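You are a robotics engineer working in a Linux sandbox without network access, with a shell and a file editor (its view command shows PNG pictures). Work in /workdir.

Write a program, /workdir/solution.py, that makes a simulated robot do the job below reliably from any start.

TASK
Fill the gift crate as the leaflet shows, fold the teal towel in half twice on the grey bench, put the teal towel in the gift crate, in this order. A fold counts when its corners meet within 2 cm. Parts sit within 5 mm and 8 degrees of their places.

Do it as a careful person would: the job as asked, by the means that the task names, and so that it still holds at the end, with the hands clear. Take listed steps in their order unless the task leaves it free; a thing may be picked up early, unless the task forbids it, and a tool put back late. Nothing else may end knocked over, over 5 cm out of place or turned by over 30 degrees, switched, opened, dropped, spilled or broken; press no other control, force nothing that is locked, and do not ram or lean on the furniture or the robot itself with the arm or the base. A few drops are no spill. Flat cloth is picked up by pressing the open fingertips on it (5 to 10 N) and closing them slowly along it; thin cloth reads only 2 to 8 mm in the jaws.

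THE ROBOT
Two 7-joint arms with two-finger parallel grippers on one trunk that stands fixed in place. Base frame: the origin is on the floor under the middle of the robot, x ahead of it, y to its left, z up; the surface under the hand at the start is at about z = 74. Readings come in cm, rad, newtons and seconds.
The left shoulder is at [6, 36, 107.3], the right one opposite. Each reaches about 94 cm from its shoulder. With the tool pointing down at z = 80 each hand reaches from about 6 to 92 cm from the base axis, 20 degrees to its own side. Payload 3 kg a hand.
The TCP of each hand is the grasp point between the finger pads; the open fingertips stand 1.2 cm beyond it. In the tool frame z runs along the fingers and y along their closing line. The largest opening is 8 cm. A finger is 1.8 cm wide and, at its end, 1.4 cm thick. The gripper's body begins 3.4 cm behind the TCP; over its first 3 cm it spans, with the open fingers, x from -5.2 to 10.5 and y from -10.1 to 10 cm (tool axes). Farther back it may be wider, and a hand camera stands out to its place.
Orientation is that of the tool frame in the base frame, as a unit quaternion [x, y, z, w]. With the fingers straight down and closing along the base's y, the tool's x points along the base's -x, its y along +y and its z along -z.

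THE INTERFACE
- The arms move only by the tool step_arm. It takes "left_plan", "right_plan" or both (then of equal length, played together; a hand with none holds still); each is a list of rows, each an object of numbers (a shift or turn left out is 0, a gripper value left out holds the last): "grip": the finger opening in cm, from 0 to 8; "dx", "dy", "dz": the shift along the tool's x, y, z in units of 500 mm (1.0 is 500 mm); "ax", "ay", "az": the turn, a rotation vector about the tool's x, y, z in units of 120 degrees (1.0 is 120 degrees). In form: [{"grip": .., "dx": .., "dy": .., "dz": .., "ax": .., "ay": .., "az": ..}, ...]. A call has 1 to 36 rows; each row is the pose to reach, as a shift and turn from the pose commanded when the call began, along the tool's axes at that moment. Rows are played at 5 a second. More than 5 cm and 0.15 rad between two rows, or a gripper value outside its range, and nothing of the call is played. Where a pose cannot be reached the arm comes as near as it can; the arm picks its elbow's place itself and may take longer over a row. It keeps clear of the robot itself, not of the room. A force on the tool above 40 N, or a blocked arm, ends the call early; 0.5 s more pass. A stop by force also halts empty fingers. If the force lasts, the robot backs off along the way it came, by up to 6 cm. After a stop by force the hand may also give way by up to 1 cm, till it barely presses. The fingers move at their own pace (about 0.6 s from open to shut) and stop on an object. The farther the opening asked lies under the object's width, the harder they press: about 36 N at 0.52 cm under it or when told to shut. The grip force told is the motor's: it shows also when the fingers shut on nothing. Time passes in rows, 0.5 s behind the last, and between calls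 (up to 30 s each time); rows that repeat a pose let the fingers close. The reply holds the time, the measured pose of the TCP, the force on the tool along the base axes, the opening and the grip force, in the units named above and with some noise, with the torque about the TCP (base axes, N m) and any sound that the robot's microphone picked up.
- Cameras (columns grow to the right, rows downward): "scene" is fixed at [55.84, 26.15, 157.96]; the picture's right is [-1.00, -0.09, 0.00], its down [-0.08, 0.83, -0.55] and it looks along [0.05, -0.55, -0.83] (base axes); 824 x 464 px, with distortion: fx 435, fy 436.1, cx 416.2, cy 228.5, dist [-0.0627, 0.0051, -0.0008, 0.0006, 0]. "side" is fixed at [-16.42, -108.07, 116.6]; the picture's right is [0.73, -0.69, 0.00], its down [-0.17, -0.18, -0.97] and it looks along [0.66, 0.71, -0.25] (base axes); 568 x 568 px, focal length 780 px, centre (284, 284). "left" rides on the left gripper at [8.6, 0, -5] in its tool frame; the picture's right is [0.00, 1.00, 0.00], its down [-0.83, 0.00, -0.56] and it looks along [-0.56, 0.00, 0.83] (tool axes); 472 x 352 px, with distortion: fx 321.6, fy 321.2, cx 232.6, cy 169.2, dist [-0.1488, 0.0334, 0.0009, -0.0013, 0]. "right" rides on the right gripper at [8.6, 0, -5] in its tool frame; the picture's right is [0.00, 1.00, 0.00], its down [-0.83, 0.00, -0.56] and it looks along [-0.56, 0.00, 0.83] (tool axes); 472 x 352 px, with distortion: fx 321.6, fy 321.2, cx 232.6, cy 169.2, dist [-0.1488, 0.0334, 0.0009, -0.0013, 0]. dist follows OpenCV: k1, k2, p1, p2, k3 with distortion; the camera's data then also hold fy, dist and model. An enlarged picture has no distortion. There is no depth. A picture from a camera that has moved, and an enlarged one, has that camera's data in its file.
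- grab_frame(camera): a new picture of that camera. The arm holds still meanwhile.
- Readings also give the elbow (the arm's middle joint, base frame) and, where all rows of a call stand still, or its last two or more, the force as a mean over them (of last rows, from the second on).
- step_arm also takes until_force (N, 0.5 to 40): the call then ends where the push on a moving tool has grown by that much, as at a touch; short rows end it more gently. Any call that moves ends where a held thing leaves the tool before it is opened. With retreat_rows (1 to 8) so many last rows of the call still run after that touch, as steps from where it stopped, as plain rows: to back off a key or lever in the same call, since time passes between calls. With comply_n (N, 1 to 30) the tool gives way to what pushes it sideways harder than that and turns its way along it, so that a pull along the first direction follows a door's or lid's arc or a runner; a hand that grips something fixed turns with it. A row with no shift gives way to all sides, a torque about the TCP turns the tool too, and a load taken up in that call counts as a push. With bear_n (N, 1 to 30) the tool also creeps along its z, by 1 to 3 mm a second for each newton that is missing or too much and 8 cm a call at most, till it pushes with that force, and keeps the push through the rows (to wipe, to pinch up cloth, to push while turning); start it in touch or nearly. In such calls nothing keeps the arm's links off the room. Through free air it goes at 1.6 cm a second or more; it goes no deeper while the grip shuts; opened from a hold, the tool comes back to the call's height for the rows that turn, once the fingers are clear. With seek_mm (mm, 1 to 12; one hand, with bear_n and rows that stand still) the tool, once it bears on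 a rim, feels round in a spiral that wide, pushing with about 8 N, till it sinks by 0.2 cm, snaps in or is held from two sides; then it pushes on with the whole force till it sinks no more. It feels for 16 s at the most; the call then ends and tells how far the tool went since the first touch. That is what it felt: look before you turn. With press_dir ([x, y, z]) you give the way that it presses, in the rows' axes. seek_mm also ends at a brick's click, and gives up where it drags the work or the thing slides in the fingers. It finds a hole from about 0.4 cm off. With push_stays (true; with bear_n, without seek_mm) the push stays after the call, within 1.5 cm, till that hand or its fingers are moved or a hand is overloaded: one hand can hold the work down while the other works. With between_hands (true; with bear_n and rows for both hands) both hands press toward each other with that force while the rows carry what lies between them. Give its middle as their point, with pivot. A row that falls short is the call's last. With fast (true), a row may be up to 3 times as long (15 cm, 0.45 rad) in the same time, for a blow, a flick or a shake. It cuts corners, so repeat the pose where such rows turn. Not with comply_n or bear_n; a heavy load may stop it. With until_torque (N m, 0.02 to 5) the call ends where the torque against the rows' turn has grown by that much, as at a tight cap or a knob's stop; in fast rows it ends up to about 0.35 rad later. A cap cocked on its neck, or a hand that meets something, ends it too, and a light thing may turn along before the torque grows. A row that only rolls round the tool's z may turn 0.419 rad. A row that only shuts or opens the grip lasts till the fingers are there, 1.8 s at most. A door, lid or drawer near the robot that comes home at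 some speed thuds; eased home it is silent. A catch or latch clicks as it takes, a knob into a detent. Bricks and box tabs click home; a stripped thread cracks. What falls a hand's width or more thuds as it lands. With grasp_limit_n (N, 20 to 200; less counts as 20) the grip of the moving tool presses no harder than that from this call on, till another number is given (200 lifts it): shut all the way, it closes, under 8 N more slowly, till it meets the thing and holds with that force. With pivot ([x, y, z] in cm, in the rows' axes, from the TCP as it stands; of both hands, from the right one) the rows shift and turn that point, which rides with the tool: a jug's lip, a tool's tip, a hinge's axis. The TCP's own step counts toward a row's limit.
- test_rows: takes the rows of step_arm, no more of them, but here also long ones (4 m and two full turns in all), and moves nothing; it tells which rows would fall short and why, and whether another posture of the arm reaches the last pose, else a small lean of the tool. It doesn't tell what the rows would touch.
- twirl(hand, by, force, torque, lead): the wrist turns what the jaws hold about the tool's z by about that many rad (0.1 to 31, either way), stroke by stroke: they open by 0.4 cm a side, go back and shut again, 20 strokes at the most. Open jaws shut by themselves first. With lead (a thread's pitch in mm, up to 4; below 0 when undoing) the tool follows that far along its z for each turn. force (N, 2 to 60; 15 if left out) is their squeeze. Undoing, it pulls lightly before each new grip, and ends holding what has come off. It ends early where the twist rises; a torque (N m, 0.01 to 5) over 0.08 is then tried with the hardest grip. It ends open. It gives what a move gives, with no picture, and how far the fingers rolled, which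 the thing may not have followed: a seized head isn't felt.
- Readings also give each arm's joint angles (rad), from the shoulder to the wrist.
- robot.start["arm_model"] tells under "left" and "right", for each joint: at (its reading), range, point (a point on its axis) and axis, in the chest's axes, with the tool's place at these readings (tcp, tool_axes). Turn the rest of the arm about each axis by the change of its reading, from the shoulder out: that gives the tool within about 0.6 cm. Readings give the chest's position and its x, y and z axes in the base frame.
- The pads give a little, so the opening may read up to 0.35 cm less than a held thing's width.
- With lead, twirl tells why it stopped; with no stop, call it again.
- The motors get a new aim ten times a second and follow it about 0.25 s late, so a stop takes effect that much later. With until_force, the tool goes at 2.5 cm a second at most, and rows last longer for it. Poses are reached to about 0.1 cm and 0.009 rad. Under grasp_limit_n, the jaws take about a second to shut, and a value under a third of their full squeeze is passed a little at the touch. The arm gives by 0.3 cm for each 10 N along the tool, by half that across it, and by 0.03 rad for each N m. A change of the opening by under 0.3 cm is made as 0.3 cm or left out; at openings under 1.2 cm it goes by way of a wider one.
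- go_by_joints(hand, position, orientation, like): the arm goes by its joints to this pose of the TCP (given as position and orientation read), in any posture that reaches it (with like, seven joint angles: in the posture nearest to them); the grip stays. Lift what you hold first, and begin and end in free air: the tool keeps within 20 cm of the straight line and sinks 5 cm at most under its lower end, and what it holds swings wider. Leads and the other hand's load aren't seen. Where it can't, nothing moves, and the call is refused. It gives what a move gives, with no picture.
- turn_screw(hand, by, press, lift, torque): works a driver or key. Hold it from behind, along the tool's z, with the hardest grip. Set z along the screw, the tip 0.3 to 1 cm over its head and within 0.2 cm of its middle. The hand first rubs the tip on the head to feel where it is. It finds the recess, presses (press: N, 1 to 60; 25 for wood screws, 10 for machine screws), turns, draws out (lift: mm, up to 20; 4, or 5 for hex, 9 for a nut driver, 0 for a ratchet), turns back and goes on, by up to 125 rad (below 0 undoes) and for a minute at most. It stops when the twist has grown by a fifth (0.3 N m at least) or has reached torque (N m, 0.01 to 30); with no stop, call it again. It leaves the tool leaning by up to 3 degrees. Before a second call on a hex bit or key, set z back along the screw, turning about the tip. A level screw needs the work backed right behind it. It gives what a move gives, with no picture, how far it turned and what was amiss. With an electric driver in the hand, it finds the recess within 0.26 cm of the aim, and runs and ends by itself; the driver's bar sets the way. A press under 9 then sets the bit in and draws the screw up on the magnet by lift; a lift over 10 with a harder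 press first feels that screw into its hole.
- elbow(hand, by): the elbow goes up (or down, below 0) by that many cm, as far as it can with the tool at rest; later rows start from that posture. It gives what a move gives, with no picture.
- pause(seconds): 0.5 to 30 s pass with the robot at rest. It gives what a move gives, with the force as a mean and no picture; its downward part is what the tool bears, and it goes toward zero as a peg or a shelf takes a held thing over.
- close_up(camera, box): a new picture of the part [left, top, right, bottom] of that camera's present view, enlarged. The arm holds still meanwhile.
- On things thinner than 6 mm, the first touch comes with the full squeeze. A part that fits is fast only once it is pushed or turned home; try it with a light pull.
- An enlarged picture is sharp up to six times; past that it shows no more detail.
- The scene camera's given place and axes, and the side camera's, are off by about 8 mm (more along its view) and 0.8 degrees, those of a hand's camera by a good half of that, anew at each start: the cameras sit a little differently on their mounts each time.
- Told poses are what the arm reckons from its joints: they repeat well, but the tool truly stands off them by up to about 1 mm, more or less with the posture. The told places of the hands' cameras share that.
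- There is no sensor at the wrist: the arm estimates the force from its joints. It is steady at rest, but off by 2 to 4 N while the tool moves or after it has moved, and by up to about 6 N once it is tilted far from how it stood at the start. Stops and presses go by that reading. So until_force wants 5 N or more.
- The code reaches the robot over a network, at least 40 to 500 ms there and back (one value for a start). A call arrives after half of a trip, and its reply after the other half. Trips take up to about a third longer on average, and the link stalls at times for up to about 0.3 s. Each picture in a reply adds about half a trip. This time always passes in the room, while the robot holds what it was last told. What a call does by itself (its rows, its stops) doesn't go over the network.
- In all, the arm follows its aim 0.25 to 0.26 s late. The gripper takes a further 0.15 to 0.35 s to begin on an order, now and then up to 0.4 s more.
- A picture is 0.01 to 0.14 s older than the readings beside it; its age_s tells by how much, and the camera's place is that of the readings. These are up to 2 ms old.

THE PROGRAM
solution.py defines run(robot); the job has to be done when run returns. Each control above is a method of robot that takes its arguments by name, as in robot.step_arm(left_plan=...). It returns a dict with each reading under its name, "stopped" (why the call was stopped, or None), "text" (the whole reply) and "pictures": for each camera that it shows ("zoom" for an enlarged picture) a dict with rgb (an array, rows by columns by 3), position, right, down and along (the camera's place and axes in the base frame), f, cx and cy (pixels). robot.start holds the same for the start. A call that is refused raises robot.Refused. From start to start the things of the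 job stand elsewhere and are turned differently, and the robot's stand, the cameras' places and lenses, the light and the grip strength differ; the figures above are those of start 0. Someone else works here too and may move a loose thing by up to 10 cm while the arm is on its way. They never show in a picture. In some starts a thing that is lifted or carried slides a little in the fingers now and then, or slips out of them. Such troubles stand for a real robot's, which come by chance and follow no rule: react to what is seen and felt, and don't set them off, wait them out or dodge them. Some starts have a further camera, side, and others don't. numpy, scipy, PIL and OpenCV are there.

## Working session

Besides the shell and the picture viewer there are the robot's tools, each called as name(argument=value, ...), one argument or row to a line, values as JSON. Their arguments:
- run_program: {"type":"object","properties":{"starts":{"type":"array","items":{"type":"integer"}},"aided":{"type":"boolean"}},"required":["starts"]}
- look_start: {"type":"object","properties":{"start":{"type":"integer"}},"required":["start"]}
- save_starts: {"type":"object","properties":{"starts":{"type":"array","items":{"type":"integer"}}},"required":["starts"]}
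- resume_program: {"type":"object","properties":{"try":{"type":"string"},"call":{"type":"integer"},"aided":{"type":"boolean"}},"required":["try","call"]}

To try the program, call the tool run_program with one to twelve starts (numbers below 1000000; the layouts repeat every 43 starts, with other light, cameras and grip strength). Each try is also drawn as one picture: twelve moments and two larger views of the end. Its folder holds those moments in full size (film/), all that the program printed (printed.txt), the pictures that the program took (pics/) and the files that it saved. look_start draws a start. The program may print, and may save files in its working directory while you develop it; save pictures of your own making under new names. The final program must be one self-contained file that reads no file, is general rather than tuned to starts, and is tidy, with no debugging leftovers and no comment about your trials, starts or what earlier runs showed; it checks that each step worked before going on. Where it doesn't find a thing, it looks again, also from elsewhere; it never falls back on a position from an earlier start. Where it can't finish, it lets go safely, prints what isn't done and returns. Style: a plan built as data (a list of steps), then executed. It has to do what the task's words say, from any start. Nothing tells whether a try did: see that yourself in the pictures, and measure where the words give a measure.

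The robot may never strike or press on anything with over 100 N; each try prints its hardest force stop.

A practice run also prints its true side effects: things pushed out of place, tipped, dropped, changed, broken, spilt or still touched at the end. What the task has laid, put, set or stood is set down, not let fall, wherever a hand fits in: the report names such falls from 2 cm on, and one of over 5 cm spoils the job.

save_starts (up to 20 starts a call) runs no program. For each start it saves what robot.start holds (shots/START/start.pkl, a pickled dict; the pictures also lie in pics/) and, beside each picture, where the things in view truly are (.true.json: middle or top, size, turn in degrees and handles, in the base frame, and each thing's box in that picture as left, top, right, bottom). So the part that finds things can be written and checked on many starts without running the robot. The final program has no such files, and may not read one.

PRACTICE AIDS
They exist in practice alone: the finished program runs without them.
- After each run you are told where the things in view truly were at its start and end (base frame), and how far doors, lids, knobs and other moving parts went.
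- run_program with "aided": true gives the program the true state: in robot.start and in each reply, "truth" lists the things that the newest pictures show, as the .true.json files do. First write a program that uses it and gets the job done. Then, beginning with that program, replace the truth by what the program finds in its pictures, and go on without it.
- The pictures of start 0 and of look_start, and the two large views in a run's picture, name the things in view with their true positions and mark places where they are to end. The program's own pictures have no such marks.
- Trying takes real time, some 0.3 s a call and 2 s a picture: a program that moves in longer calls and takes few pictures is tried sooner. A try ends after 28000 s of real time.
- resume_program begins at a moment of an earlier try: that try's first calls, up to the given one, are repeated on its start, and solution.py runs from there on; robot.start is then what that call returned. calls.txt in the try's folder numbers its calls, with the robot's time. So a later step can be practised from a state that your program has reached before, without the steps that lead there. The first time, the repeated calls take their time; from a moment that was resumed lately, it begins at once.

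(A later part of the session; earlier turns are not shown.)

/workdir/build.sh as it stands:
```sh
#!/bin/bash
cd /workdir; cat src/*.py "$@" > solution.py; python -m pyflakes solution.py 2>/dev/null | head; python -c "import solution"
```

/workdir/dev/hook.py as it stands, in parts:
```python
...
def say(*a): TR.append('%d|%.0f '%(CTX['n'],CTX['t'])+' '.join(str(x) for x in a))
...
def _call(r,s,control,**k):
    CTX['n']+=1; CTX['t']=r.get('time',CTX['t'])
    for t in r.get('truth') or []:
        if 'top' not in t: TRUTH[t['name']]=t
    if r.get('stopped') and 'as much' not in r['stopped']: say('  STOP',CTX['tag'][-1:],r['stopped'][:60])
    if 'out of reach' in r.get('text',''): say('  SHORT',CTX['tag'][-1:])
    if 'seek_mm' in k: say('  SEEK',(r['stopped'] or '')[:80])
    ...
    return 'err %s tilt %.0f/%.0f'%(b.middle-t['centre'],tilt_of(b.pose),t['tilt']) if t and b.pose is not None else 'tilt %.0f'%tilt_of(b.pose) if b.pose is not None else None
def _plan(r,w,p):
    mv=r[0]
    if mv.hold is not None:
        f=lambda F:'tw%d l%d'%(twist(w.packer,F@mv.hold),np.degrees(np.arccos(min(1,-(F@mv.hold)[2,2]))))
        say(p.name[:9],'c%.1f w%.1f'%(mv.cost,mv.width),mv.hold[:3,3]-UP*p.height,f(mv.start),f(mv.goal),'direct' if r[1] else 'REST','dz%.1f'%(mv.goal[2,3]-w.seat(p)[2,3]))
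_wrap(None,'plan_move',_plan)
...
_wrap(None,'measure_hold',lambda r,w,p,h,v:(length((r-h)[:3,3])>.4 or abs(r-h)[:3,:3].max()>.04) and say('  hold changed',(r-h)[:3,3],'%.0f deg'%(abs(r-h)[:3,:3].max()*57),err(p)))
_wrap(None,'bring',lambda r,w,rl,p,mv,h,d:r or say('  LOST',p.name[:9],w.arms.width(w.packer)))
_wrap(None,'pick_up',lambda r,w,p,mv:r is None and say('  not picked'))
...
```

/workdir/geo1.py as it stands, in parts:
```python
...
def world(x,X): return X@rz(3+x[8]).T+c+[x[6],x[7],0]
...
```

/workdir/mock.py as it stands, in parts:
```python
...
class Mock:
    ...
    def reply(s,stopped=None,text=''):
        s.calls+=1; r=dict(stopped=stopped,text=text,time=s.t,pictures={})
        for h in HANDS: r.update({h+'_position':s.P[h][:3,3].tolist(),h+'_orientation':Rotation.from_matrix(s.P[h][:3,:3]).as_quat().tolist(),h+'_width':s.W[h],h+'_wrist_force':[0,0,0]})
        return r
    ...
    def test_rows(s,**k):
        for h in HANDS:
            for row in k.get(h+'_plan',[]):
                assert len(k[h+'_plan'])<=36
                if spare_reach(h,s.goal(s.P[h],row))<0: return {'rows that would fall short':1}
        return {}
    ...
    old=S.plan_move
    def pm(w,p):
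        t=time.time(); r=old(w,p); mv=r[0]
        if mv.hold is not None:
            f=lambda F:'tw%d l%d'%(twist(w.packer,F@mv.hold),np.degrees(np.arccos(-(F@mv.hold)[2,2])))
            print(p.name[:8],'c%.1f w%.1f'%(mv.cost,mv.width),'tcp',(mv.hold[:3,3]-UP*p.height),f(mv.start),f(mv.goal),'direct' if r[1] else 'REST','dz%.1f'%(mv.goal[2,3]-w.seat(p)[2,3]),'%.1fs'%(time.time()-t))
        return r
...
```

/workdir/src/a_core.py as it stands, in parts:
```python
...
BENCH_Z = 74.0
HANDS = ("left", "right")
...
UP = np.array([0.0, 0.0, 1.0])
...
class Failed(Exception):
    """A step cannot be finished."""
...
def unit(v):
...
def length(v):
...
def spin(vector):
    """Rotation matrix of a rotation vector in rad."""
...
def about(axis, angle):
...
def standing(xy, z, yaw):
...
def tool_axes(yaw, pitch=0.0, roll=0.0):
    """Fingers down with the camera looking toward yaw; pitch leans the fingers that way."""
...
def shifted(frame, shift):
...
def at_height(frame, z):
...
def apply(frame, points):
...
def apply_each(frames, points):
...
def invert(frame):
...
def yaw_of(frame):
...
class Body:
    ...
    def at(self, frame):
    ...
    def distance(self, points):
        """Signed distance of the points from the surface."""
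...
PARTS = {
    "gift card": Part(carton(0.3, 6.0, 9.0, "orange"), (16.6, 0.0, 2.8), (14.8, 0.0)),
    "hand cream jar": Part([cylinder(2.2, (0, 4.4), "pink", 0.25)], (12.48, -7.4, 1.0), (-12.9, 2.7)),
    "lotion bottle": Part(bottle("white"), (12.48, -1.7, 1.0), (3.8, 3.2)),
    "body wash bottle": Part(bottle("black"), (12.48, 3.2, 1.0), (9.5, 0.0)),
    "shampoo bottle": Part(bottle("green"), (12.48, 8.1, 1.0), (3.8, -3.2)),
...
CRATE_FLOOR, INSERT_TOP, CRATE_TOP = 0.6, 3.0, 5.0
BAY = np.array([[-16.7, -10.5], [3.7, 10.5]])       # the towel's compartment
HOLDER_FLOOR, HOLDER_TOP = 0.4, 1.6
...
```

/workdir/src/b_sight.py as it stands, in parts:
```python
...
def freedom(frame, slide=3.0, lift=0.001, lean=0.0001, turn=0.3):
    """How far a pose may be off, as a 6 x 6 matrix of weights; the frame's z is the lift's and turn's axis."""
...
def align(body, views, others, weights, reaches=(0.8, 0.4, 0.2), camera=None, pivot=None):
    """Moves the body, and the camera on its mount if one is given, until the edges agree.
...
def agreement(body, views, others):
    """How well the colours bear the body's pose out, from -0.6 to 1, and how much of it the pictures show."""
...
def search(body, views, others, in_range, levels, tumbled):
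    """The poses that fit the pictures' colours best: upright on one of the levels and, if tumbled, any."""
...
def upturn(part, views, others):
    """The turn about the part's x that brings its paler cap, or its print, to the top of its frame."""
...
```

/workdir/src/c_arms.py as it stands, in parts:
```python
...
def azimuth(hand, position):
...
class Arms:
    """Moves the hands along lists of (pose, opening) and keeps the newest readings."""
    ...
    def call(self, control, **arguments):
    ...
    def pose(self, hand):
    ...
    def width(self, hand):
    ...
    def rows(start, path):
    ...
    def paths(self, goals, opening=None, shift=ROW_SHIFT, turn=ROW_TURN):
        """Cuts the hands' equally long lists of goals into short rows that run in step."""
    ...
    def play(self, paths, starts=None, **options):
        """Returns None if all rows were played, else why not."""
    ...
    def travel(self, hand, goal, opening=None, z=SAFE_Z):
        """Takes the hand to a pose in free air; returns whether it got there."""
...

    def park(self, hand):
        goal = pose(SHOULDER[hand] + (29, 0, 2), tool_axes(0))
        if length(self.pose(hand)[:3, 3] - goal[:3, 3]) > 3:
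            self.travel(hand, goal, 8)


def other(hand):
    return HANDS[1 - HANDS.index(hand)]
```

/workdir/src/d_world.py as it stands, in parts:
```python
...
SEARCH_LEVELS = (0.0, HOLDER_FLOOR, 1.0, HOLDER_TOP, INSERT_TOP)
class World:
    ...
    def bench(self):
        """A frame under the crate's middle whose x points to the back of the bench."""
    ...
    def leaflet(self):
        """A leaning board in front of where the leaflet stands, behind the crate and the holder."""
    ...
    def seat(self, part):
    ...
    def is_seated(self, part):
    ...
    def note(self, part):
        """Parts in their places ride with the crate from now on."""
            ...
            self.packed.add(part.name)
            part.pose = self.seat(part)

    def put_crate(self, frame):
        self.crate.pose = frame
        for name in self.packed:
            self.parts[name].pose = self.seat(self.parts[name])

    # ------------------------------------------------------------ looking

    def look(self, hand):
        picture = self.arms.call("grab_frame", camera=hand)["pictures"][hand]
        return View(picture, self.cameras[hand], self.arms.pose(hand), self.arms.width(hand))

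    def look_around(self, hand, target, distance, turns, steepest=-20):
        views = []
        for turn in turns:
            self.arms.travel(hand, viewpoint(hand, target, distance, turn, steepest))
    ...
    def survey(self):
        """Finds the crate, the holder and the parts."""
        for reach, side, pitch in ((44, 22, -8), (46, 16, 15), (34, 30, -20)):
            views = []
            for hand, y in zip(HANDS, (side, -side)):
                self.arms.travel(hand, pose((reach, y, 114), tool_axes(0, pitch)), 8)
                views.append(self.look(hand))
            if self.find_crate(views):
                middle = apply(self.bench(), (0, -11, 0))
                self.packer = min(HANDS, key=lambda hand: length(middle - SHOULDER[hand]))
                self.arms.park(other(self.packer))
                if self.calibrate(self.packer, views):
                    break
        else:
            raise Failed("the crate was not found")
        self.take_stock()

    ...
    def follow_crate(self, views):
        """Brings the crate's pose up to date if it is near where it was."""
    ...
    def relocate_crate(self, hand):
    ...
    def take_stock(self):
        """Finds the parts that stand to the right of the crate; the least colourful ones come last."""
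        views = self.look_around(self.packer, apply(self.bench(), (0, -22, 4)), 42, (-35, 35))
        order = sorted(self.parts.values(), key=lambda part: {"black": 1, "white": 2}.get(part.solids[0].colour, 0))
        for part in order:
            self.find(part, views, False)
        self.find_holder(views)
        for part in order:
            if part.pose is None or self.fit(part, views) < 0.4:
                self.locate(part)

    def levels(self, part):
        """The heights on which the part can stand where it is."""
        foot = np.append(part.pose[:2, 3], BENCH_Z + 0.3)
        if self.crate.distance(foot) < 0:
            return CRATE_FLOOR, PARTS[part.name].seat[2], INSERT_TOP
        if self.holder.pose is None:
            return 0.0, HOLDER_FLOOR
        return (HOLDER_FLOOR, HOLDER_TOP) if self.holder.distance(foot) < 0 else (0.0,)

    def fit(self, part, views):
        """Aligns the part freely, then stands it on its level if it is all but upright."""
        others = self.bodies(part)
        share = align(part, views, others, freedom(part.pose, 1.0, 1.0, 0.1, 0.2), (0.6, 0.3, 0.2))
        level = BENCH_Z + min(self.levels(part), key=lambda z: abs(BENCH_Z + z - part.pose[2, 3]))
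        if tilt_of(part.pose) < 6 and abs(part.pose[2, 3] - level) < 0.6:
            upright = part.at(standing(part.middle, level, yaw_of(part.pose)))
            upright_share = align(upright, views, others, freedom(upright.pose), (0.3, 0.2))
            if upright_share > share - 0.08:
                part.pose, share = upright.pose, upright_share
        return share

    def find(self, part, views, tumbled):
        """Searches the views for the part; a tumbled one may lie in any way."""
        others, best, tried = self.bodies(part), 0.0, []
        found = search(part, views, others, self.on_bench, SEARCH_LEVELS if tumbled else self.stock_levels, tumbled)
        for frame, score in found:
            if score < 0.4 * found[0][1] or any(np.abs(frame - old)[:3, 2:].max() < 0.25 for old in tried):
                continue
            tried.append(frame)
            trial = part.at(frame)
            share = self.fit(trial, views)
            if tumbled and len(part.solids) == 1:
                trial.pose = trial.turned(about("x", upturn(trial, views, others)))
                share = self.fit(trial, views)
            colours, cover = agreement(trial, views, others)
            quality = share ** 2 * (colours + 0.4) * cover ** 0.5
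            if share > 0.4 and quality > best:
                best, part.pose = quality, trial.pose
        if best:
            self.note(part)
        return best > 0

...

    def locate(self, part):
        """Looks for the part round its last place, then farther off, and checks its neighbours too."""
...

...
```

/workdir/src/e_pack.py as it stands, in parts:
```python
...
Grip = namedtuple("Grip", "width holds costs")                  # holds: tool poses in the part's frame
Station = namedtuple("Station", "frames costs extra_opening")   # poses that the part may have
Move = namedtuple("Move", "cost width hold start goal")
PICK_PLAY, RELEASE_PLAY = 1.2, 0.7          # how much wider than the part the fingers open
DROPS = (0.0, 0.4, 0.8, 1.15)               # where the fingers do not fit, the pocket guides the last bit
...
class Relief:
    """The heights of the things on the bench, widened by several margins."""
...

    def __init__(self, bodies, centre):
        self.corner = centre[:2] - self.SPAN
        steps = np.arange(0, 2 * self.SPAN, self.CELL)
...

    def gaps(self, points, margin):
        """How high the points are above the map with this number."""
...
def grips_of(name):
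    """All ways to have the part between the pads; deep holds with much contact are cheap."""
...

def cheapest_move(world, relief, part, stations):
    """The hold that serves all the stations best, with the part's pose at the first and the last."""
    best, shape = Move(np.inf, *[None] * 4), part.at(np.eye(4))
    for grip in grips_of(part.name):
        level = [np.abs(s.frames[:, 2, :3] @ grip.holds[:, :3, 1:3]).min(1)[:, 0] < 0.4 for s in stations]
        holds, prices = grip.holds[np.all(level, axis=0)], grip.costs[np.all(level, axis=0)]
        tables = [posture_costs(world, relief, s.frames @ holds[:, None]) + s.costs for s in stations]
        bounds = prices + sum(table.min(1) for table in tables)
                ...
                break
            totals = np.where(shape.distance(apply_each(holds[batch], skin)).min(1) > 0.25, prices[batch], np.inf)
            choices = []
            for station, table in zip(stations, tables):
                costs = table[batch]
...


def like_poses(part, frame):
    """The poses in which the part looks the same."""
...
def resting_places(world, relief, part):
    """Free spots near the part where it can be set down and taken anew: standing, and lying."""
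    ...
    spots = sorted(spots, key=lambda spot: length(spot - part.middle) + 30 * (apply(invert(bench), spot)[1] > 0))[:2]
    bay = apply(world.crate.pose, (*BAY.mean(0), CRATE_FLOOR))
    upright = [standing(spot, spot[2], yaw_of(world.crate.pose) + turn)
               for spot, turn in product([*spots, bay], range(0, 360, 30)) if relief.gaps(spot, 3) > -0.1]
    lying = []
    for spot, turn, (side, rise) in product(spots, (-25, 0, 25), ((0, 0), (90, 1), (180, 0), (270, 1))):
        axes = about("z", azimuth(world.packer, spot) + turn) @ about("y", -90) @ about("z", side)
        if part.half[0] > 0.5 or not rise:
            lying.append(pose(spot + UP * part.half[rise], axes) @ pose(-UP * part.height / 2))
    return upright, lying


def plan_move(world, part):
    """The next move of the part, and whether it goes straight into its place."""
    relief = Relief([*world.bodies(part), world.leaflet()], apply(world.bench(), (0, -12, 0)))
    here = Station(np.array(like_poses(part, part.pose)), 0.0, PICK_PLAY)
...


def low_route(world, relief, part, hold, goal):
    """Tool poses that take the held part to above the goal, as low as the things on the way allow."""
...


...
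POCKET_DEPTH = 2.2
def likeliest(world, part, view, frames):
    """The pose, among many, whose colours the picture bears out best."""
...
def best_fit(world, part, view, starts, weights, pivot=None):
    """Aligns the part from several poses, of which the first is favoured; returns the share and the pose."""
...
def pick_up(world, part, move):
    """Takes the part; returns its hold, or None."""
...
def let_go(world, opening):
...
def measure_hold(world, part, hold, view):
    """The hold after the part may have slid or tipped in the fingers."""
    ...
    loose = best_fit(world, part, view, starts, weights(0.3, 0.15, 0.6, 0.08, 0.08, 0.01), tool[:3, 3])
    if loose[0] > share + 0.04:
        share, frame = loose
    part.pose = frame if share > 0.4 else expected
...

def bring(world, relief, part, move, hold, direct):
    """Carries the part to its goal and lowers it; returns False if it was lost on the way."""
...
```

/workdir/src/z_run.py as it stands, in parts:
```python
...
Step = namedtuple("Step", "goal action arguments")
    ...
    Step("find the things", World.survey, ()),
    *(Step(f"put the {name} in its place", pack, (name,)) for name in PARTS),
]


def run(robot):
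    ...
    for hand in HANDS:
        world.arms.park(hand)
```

View /workdir/v/a.png

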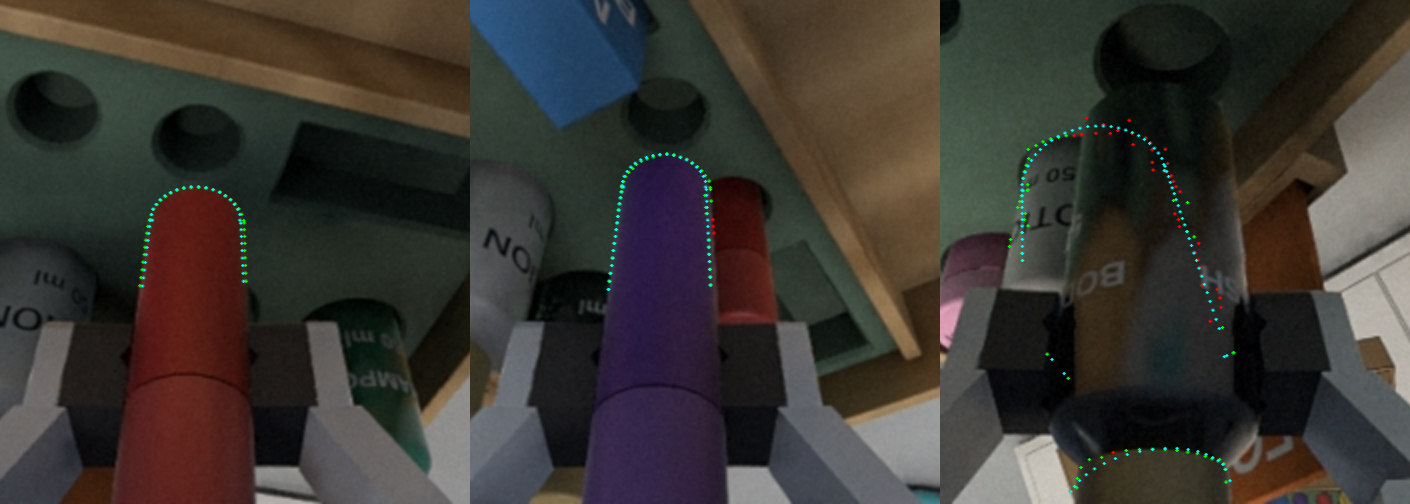

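```bash
cd /workdir && python - <<'E'
s=open('src/d_world.py').read()
a=s.index('    def levels(self, part)'); b=s.index('    def locate(')
s=s[:a]+'''    def levels(self, part):
        """The heights on which the part can rest where it is, the likeliest first."""
        foot = np.append(part.middle[:2], BENCH_Z + 0.3)
        if self.crate.distance(foot) < 0 or length((self.seat(part) - part.pose)[:2, 3]) < 1:
            return PARTS[part.name].seat[2], CRATE_FLOOR, INSERT_TOP
        if self.holder.pose is None or self.holder.distance(foot) < 0:
            return HOLDER_FLOOR, HOLDER_TOP
        return 0.0,

    def stand(self, part, views):
        """Aligns a part that is known to stand upright."""
        part.pose = standing(part.middle, BENCH_Z + self.levels(part)[0], yaw_of(part.pose))
        return align(part, views, self.bodies(part), freedom(part.pose))

    def settle(self, part, views):
        """Aligns the part freely, and rests it on a level if it all but stands or lies there."""
        others, turned = self.bodies(part), part.at(None)
        share = align(part, views, others, freedom(part.pose, 1.0, 1.0, 0.2, 0.2), (0.8, 0.4, 0.2, 0.2))
        up = part.pose[2, :3]
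        sides = [UP, -UP, unit(up * (1, 1, 0))] if part.round else [*np.eye(3), *-np.eye(3)]
        side = max(sides, key=lambda side: side @ up)
        turned.pose, best = part.turned(spin(np.cross(up, side))), share - 0.1
        rise = np.abs(side) @ (part.half * (1, 1, 0)) / np.abs(side).sum() + abs(side[2]) * part.height / 2
        level_fits = [BENCH_Z + level + rise - part.middle[2] for level in self.levels(part)]
        for lift in [lift for lift in level_fits if abs(lift) < 1.1 and side @ up > 0.985]:
            axes = spin(np.cross(turned.pose[:3, :3] @ side, UP)) @ turned.pose[:3, :3]
            resting = part.at(pose(turned.middle + UP * lift, axes) @ pose(-UP * part.height / 2))
            fit = align(resting, views, others, freedom(resting.pose), (0.4, 0.2))
            if fit - 0.05 * abs(lift) > best:
                best, share, part.pose = fit - 0.05 * abs(lift), fit, resting.pose
        return share

    def find(self, part, views, tumbled):
        """Searches the views for the part; a tumbled one may lie in any way."""
        others, best, tried = self.bodies(part), 0.0, []
        found = search(part, views, others, self.on_bench, SEARCH_LEVELS[:5 if tumbled else 2], tumbled)
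        for frame, score in found:
            if score < 0.4 * found[0][1] or any(np.abs(frame - old)[:3, 2:].max() < 0.25 for old in tried):
                continue
            tried.append(frame)
            trial = part.at(frame)
            share = self.settle(trial, views) if tumbled else self.stand(trial, views)
            turn = upturn(trial, views, others) if tumbled and len(part.solids) == 1 else 0
            if turn:
                trial.pose = trial.turned(about("x", turn))
                share = self.settle(trial, views)
            colours, cover = agreement(trial, views, others)
            quality = share ** 2 * (colours + 0.4) * cover ** 0.5
            if share > 0.35 and quality > best:
                best, part.pose = quality, trial.pose
        if best:
            self.note(part)
        return best > 0

    def confirm(self, part, views):
        """Refines the part's pose and says whether it still is where it was."""
        trial = part.at(part.pose)
        share = align(trial, views, self.bodies(part), freedom(part.pose, slide=0.3, turn=0.06))
        if share < 0.5 or length(trial.middle - part.middle) > 0.8:
            return False
        part.pose = trial.pose
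        return True

'''+s[b:]
s=s.replace("self.fit(part, views) < 0.4","self.stand(part, views) < 0.35")
s=s.replace('''        self.arms.park(other(self.packer))''','''        self.park(other(self.packer))''')
s=s.replace('''    # ------------------------------------------------------------ looking
''','''    def park(self, hand):
        """Takes the open hand up and out of the other's way."""
        y = min(self.crate.pose[1, 3] + 54, 46) if hand == "left" else -46
        goal = pose((44, y, 111), tool_axes(0))
        if length((self.arms.pose(hand) - goal)[:3, 3]) > 3:
            self.arms.travel(hand, goal, 8)

    # ------------------------------------------------------------ looking
''')
# simpler settle
a=s.index('        others, turned = self.bodies(part)'); b=s.index('    def find(self, part')
s=s[:a]+'''        others = self.bodies(part)
        share = align(part, views, others, freedom(part.pose, 1.0, 1.0, 0.2, 0.2), (0.8, 0.4, 0.2, 0.2))
        up, middle, best = part.pose[2, :3], part.middle, share - 0.1
        sides = [UP, -UP, unit(up * (1, 1, 0))] if part.round else [*np.eye(3), *-np.eye(3)]
        side = max(sides, key=lambda side: side @ up)
        axes = Rotation.align_vectors([UP], [part.pose[:3, :3] @ side])[0].as_matrix() @ part.pose[:3, :3]
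        rise = length(side * (*part.half[:2], part.height / 2))
        for level in self.levels(part) if side @ up > 0.985 else ():
            lift = BENCH_Z + level + rise - middle[2]
            resting = part.at(pose(middle + UP * lift, axes) @ pose(-UP * part.height / 2))
            fit = align(resting, views, others, freedom(resting.pose), (0.4, 0.2)) if abs(lift) < 1.1 else 0.0
            if fit - 0.05 * abs(lift) > best:
                best, share, part.pose = fit - 0.05 * abs(lift), fit, resting.pose
        return share

'''+s[b:]
open('src/d_world.py','w').write(s)

s=open('src/c_arms.py').read()
a=s.index('    def park(self, hand)'); b=s.index('def other(')
s=s[:a].rstrip()+'\n\n\n'+s[b:]
open('src/c_arms.py','w').write(s)

s=open('src/e_pack.py').read()
s=s.replace('Move = namedtuple("Move", "cost width hold start goal")','Move = namedtuple("Move", "cost width hold start goal direct", defaults=[None] * 5)')
s=s.replace('''    def __init__(self, bodies, centre):
        self.corner''','''    def __init__(self, world, but):
        bodies, centre = [*world.bodies(but), world.leaflet()], apply(world.bench(), (0, -12, 0))
        self.corner''')
s=s.replace('''def cheapest_move(world, relief, part, stations):
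    """The hold that serves all the stations best, with the part's pose at the first and the last."""
    best, shape = Move(np.inf, *[None] * 4), part.at(np.eye(4))
    for grip in grips_of(part.name):
        level = [np.abs(s.frames[:, 2, :3] @ grip.holds[:, :3, 1:3]).min(1)[:, 0] < 0.4 for s in stations]
        holds, prices = grip.holds[np.all(level, axis=0)], grip.costs[np.all(level, axis=0)]
''','''def cheapest_move(world, relief, part, grips, stations):
    """The hold that serves all the stations best, with the part's pose at the first and the last."""
    best, shape = Move(np.inf), part.at(np.eye(4))
    for grip in grips:
        level = np.all([np.abs(grip.holds[:, :3, 1] @ s.frames[:, 2, :3].T).min(1) < 0.4 for s in stations], axis=0)
        holds, prices = grip.holds[level], grip.costs[level]
''')
s=s.replace('''            totals = np.where(shape.distance(apply_each(holds[batch], skin)).min(1) > 0.25, prices[batch], np.inf)
            choices = []
''','''            fits = shape.distance(apply_each(holds[batch], skin)).min(1) > 0.25
            totals, choices = np.where(fits | (len(stations) == 1 == len(holds)), prices[batch], np.inf), []
''')
a=s.index('def plan_move'); b=s.index('def low_route')
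s=s[:a]+'''def plan_move(world, relief, part, held=None, may_seat=True):
    """The part's next move: straight into its place, or to a spot where it can be taken better.

    If it is held already, held is its grip.
    """
    grips = [held] if held else grips_of(part.name)
    here = [] if held else [Station(np.array(like_poses(part, part.pose)), 0.0, PICK_PLAY)]
    seats = like_poses(part, world.seat(part))
    there = Station(np.array([shifted(seat, UP * drop) for drop in DROPS for seat in seats]),
                    1.5 * np.repeat(DROPS, len(seats)), RELEASE_PLAY)
    move = cheapest_move(world, relief, part, grips * may_seat, [*here, there])._replace(direct=True)
    if move.cost > 3:
        last_move = min(cheapest_move(world, relief, part, grips_of(part.name), [there]).cost, 20)
        for frames, later in zip(resting_places(world, relief, part), (last_move + 1.5, last_move + 7)):
            if frames and move.cost > later + 0.5:
                ways = np.array([length(frame[:3, 3] - part.middle) for frame in frames])
                spots = Station(np.array(frames), later + ways / 40, PICK_PLAY)
                detour = cheapest_move(world, relief, part, grips, [*here, spots])._replace(direct=False)
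                move = min(move, detour, key=lambda option: option.cost)
    return move


'''+s[b:]
s=s.replace('''    if loose[0] > share + 0.04:
        share, frame = loose''','''    if loose[0] > max(share + 0.04, 0.5):
        share, frame = loose''')
a=s.index('def bring')
s=s[:a]+'''def bring(world, relief, part, move, hold):
    """Carries the part to its goal and lowers it there. Returns the move as made, or None if the part is lost."""
    arms, hand, tries = world.arms, world.packer, 0

    def landing():
        goal = move.goal
        if move.direct:
            goal = min(like_poses(part, world.seat(part)), key=lambda seat: length((seat - move.goal)[:3, 0]))
        return goal @ hold

    def held():
        part.pose = arms.pose(hand) @ invert(hold)
        return arms.width(hand) > min(move.width - 1.3, 1.5)

    for _ in range(6):
        route = low_route(world, relief, part, hold, landing())
        route.append(at_height(landing(), max(route[-1][2, 3], landing()[2, 3] + 2.3 + POCKET_DEPTH * move.direct)))
        rise = min(route[0][2, 3], arms.pose(hand)[2, 3] + 4)
        stopped = arms.move(hand, at_height(arms.pose(hand), rise), shift=1.5) or arms.move(hand, *route, shift=3.2)
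        if not held():
            return None
        view, planned = world.look(hand), move.hold
        hold = measure_hold(world, part, hold, view)
        replan = np.abs(hold - planned)[:3, :3].max() > 0.1 or length((hold - planned)[:3, 3]) > 1.0 or tries == 2
        if move.direct and not stopped and not world.follow_crate([view]) and not tries:
            world.relocate_crate(hand)
            relief, replan, tries = Relief(world, part), True, 1
        if replan:
            grip = Grip(round(arms.width(hand) + 0.1, 1), hold[None], np.zeros(1))
            change = plan_move(world, relief, part, grip, tries < 2)
            move, tries = (move._replace(hold=hold) if change.hold is None else change), tries + (tries == 2)
        if replan or stopped:
            continue
        drop = (move.goal[2, 3] - world.seat(part)[2, 3]) * move.direct
        arms.move(hand, at_height(landing(), arms.pose(hand)[2, 3]))
        arms.move(hand, shifted(landing(), UP * (drop if drop > 0.1 else -1.0)), shift=0.5, until_force=8)
        if held() and move.direct and 1.45 < arms.pose(hand)[2, 3] - landing()[2, 3] < 2.6:
            arms.call("step_arm", **{hand + "_plan": [{}] * 3}, bear_n=10, seek_mm=4,
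                      press_dir=(-arms.pose(hand)[2, :3]).tolist())
        if not held():
            return None
        if not move.direct or arms.pose(hand)[2, 3] - landing()[2, 3] < 1.45:
            return move
        tries += 1
    arms.move(hand, shifted(arms.pose(hand), -UP * 8), shift=0.5, until_force=8)
    return None


def came_to_rest(world, part, move):
    """Looks whether the part that was just let go stays where it was put."""
    view = world.look(world.packer)
    part.pose = world.seat(part) if move.direct else move.goal
    if move.direct:
        higher = likeliest(world, part, view, [shifted(part.pose, UP * z) for z in np.arange(0, 3, 0.2)])
        _, frame = best_fit(world, part, view, [part.pose, higher], freedom(part.pose, 0.1, 0.4, turn=0.05))
        if frame[2, 3] > part.pose[2, 3] + 0.6:
            return False
    if not world.confirm(part, [view]):
        return False
    world.note(part)
    return move.direct == (part.name in world.packed)


def pack(world, name):
    """Moves the part until it is seen in its place."""
    part, world.misses = world.parts[name], []
    for _ in range(12):
        if name in world.packed:
            return
        relief = Relief(world, part)
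        move = plan_move(world, relief, part)
        if move.hold is None:
            raise Failed(f"the {name} cannot be taken where it lies")
        hold = pick_up(world, part, move)
        if hold is not None:
            made = bring(world, relief, part, move, hold)
            let_go(world, move.width + (PICK_PLAY if made and not made.direct else RELEASE_PLAY))
            if not made or not came_to_rest(world, part, made):
                world.locate(part)
    raise Failed(f"the {name} does not go into its place")


def check_packing(world):
    """Looks at the filled crate from three sides and puts right what does not sit in its place."""
    for _ in range(3):
        views = world.look_around(world.packer, apply(world.crate.pose, (10, 0, 4)), 30, (-65, 0, 65), -10)
        if not world.follow_crate(views):
            world.relocate_crate(world.packer)
            continue
        for part in world.parts.values():
            seen = part.at(part.pose)
            if world.settle(seen, views) < 0.35 or not world.is_seated(seen):
                world.locate(part)
        if len(world.packed) == len(PARTS):
            return
        for name in PARTS:
            pack(world, name)
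    raise Failed("the parts do not all sit in their places")


'''
open('src/e_pack.py','w').write(s)
s=open('src/z_run.py').read()
s=s.replace("for name in PARTS),\n","for name in PARTS),\n    Step(\"check the filled crate\", check_packing, ()),\n").replace("world.arms.park(hand)","world.park(hand)")
open('src/z_run.py','w').write(s)
s=open('dev/hook.py').read()
s=s.replace("def _plan(r,w,p):\n    mv=r[0]","def _plan(mv,w,rl,p,held=None,may=True):").replace("'direct' if r[1] else 'REST'","('direct' if mv.direct else 'REST')+' REPLAN'*bool(held)").replace("lambda r,w,rl,p,mv,h,d:","lambda r,w,rl,p,mv,h:")
s=s.replace("r['stopped'][:60])","r['stopped'][:110],*[(r[h+'_position'],r[h+'_elbow'],r[h+'_wrist_force']) for h in HANDS if h+'_plan' in k and 'seek_mm' not in k and 'left the' not in r['stopped']])")
s=s.replace("#EXTRA","""_cr=Arms.can_reach
def can_reach(s,goals):
    r=_cr(s,goals)
    if not r: say('  cannot reach',s.robot.test_rows(**{h+'_plan':s.rows(s.pose(h),p) for h,p in s.paths(goals,shift=40.,turn=1.2).items()})['text'][:260].replace('\\n',' '))
    return r
Arms.can_reach=can_reach
#EXTRA""")
open('dev/hook.py','w').write(s)
s=open('mock.py').read()
s=s.replace("def pm(w,p):\n        t=time.time(); r=old(w,p); mv=r[0]","def pm(w,rl,p,*a):\n        t=time.time(); mv=r=old(w,rl,p,*a)").replace("if r[1] else","if mv.direct else").replace("h+'_wrist_force':[0,0,0]","h+'_wrist_force':[0,0,0],h+'_elbow':0").replace("return {'rows that would fall short':1}","return {'rows that would fall short':1,'text':''}")
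open('mock.py','w').write(s)
E
./build.sh dev/hook.py; python mock.py 11 "{'lotion bottle':(0,-34,0,0,90,0),'hand cream jar':(-5,0,.6,30,90,0),'nail brush carton':(5,-35,0,70,90,0),'scent roller':(-6,3,.6,0,90,0)}" | grep -E "HIT|Error|Stopped|calls"; grep -v "STOP.*force" trace.txt | cut -c1-150; rm log.pkl trace.txt
```

```text
Stopped: the scent roller cannot be taken where it lies. Not done: put the scent roller in its place; put the soap carton in its place; check the filled crate
calls 237 pics 67 81s
19|20 stock right worst 
19|20 gift card c0.2 w6.0 [ 0.35  0.   -3.  ] tw3 l0 tw-13 l0 direct dz0.0
32|35 hand crea c4.4 w4.4 [0.35 0.   0.  ] tw4 l0 tw7 l0 direct dz1.2
39|43   STOP ['bring'] the held thing left the tool
39|43   LOST hand crea 0
53|63   LOCATED hand crea crate xy [-4.99  0.01  2.82] axis [ 0.87  0.5  -0.  ] tilt 90  LOG 19
53|63 hand crea c13.0 w4.4 [ 0.   -0.26 -2.2 ] tw-78 l0 tw65 l0 REST dz1.2
66|81 hand crea c11.6 w4.4 [ 0.   0.  -2.1] tw-25 l0 tw0 l0 REST dz1.2
80|96 hand crea c10.3 w4.4 [ 0.7  0.  -2.1] tw0 l35 tw-6 l54 REST dz-1.0
94|111 hand crea c4.4 w4.4 [0.35 0.   0.  ] tw-6 l0 tw7 l0 direct dz1.2
108|131 lotion bo c1.9 w3.2 [ 0.  0. -3.] tw-25 l18 tw17 l18 direct dz0.0
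115|138   STOP ['bring'] the held thing left the tool
115|138   LOST lotion bo 0
129|158   LOCATED lotion bo crate xy [  0.04 -33.85   1.81] axis [ 1.   -0.06 -0.  ] tilt 90  LOG 38
129|158 lotion bo c5.1 w2.2 [-0.35  0.    0.3 ] tw13 l45 tw2 l45 direct dz0.0
137|170   hold changed [-0.49 -0.11 -0.04] 5 deg tilt 5
142|175 body wash c1.9 w3.2 [ 0.  0. -3.] tw-2 l8 tw-76 l9 direct dz0.0
155|191 shampoo b c1.3 w3.2 [ 0.  0. -3.] tw3 l0 tw69 l0 direct dz0.0
168|210 nail brus c1.4 w2.0 [ 0.   0.  -0.9] tw3 l0 tw81 l0 direct dz0.0
175|219   STOP ['bring'] the held thing left the tool
175|219   LOST nail brus 0
189|239   LOCATED nail brus crate xy [  5.01 -34.98   0.99] axis [ 0.34  0.94 -0.  ] tilt 90  LOG 54
189|239 nail brus c8.1 w5.6 [-1.05  0.    0.  ] tw84 l36 tw-8 l54 direct dz1.2
202|258 lip balm c0.3 w1.9 [ 0.   0.  -1.8] tw55 l0 tw-1 l0 direct dz0.0
215|274 scent rol c0.6 w1.9 [ 0.   0.  -2.1] tw-6 l0 tw46 l0 direct dz0.0
222|281   STOP ['bring'] the held thing left the tool
222|281   LOST scent rol 0
236|301   LOCATED scent rol crate xy [-5.99  2.99  1.48] axis [ 1.  0. -0.] tilt 90  LOG 67
237|303 end
```

```bash
cd /workdir && python - <<'E'
s=open('src/e_pack.py').read()
s=s.replace('''        holds, prices = grip.holds[level], grip.costs[level]
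''','''        holds = grip.holds[level]
        prices = grip.costs[level] + 0.4 * sway * np.abs(holds[:, 2, 3] - part.height / 2)
''')
s=s.replace('''    best, shape = Move(np.inf), part.at(np.eye(4))
''','''    best, shape = Move(np.inf), part.at(np.eye(4))
    sway = max(length(station.frames[0, :2, 2]) for station in stations)
''')
a=s.index('    bay = apply(world.crate.pose'); b=s.index('def plan_move')
s=s[:a]+'''    bay = apply(world.crate.pose, (*BAY.mean(0), CRATE_FLOOR))
    upright = [(standing(spot, spot[2], yaw_of(world.crate.pose) + turn), 1.5)
               for spot, turn in product([*spots, bay], range(0, 360, 30)) if relief.gaps(spot, 3) > -0.1]
    lying = []
    for spot, turn, side in product(spots, range(-90, 91, 30), range(4)):
        axes = about("z", azimuth(world.packer, spot) + turn) @ about("y", -90) @ about("z", 90 * side)
        if part.half[0] > 0.5 or side % 2 == 0:
            lying.append((pose(spot + UP * part.half[side % 2], axes) @ pose(-UP * part.height / 2), 9 + abs(turn) / 20))
    return [Station(np.array([frame for frame, _ in places]),
                    np.array([cost + length(frame[:3, 3] - part.middle) / 40 for frame, cost in places]), PICK_PLAY)
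            for places in (upright, lying) if places]


'''+s[b:]
a=s.index('        for frames, later in zip(resting_places'); b=s.index('    return move\n\n\ndef low_route')
s=s[:a]+'''        for spots in resting_places(world, relief, part):
            spots = spots._replace(costs=spots.costs + last_move)
            if move.cost > spots.costs.min() + 0.3:
                detour = cheapest_move(world, relief, part, grips, [*here, spots])._replace(direct=False)
                move = min(move, detour, key=lambda option: option.cost)
'''+s[b:]
open('src/e_pack.py','w').write(s)
E
cat > dev/drop.py <<'E'
_mv=Arms.move; _br=bring; DR={}
def bring(world,relief,part,move,hold):
    if 'rng' not in DR: DR['rng']=np.random.default_rng(int(abs(world.arms.robot.start['left_position'][0])*100)); DR['who']=set(DR['rng'].choice(list(PARTS)[1:],NDROP,replace=False))
    DR['now']=part.name in DR['who']; DR['who'].discard(part.name); DR['w']=move.width
    return _br(world,relief,part,move,hold)
def _move(s,hand,*frames,**k):
    if DR.get('now') and len(frames)>2:
        DR['now']=False; P=s.paths({hand:frames},None,3.2)[hand]; n=max(1,int(len(P)*DR['rng'].uniform(.0,.75)))
        say('  DROP at',n,'of',len(P)); s.play({hand:P[:n]+[(f,min(8,DR['w']+1)) for f,_ in P[n:n+3]]}); s.grip(hand,0); return 'dropped'
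    return _mv(s,hand,*frames,**k)
Arms.move=_move
NDROP=3
E
./build.sh dev/hook.py; python mock.py 11 "{'lotion bottle':(0,-34,0,0,90,0),'hand cream jar':(-5,0,.6,30,90,0),'scent roller':(-6,3,.6,0,90,0)}" | grep -E "HIT|Error|Stopped|calls"; grep -E "hand cr|lotion|scent|Error" trace.txt | cut -c1-150; rm log.pkl trace.txt; ./build.sh dev/hook.py dev/drop.py;  python mock.py 11 | grep -E "Error|Stopped|calls"; grep -E "DROP|Error" trace.txt;  rm log.pkl trace.txt
```

```text
calls 248 pics 69 114s
32|35 hand crea c4.4 w4.4 [0.35 0.   0.  ] tw4 l0 tw7 l0 direct dz1.2
39|43   LOST hand crea 0
53|63   LOCATED hand crea crate xy [-4.99  0.01  2.82] axis [ 0.87  0.5  -0.  ] tilt 90  LOG 19
53|63 hand crea c15.2 w4.4 [ 0.   -0.26 -2.2 ] tw-78 l0 tw90 l0 REST dz1.2
66|80 hand crea c11.5 w4.4 [ 0.7  0.  -2.4] tw0 l36 tw-6 l54 REST dz-1.0
80|97 hand crea c4.4 w4.4 [0.35 0.   0.  ] tw-6 l0 tw7 l0 direct dz1.2
94|117 lotion bo c1.9 w3.2 [ 0.  0. -3.] tw-25 l18 tw17 l18 direct dz0.0
101|124   LOST lotion bo 0
115|144   LOCATED lotion bo crate xy [  0.   -34.01   1.58] axis [ 1.  0. -0.] tilt 90  LOG 35
115|144 lotion bo c7.3 w2.2 [-0.35  0.    0.3 ] tw16 l44 tw2 l45 direct dz0.0
180|230 scent rol c0.6 w1.9 [ 0.   0.  -2.1] tw-6 l0 tw46 l0 direct dz0.0
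187|238   LOST scent rol 0
201|257   LOCATED scent rol crate xy [-6.    2.99  1.48] axis [ 1.  0. -0.] tilt 90  LOG 57
201|257 scent rol c16.5 w1.9 [-0.7  0.  -3.9] tw-21 l8 tw-119 l8 REST dz-0.0
214|274 scent rol c6.3 w1.9 [-0.7  0.  -1.5] tw-117 l44 tw61 l45 direct dz0.0
calls 191 pics 51 96s
38|43   DROP at 4 of 20
80|94   DROP at 2 of 17
161|200   DROP at 13 of 27
```

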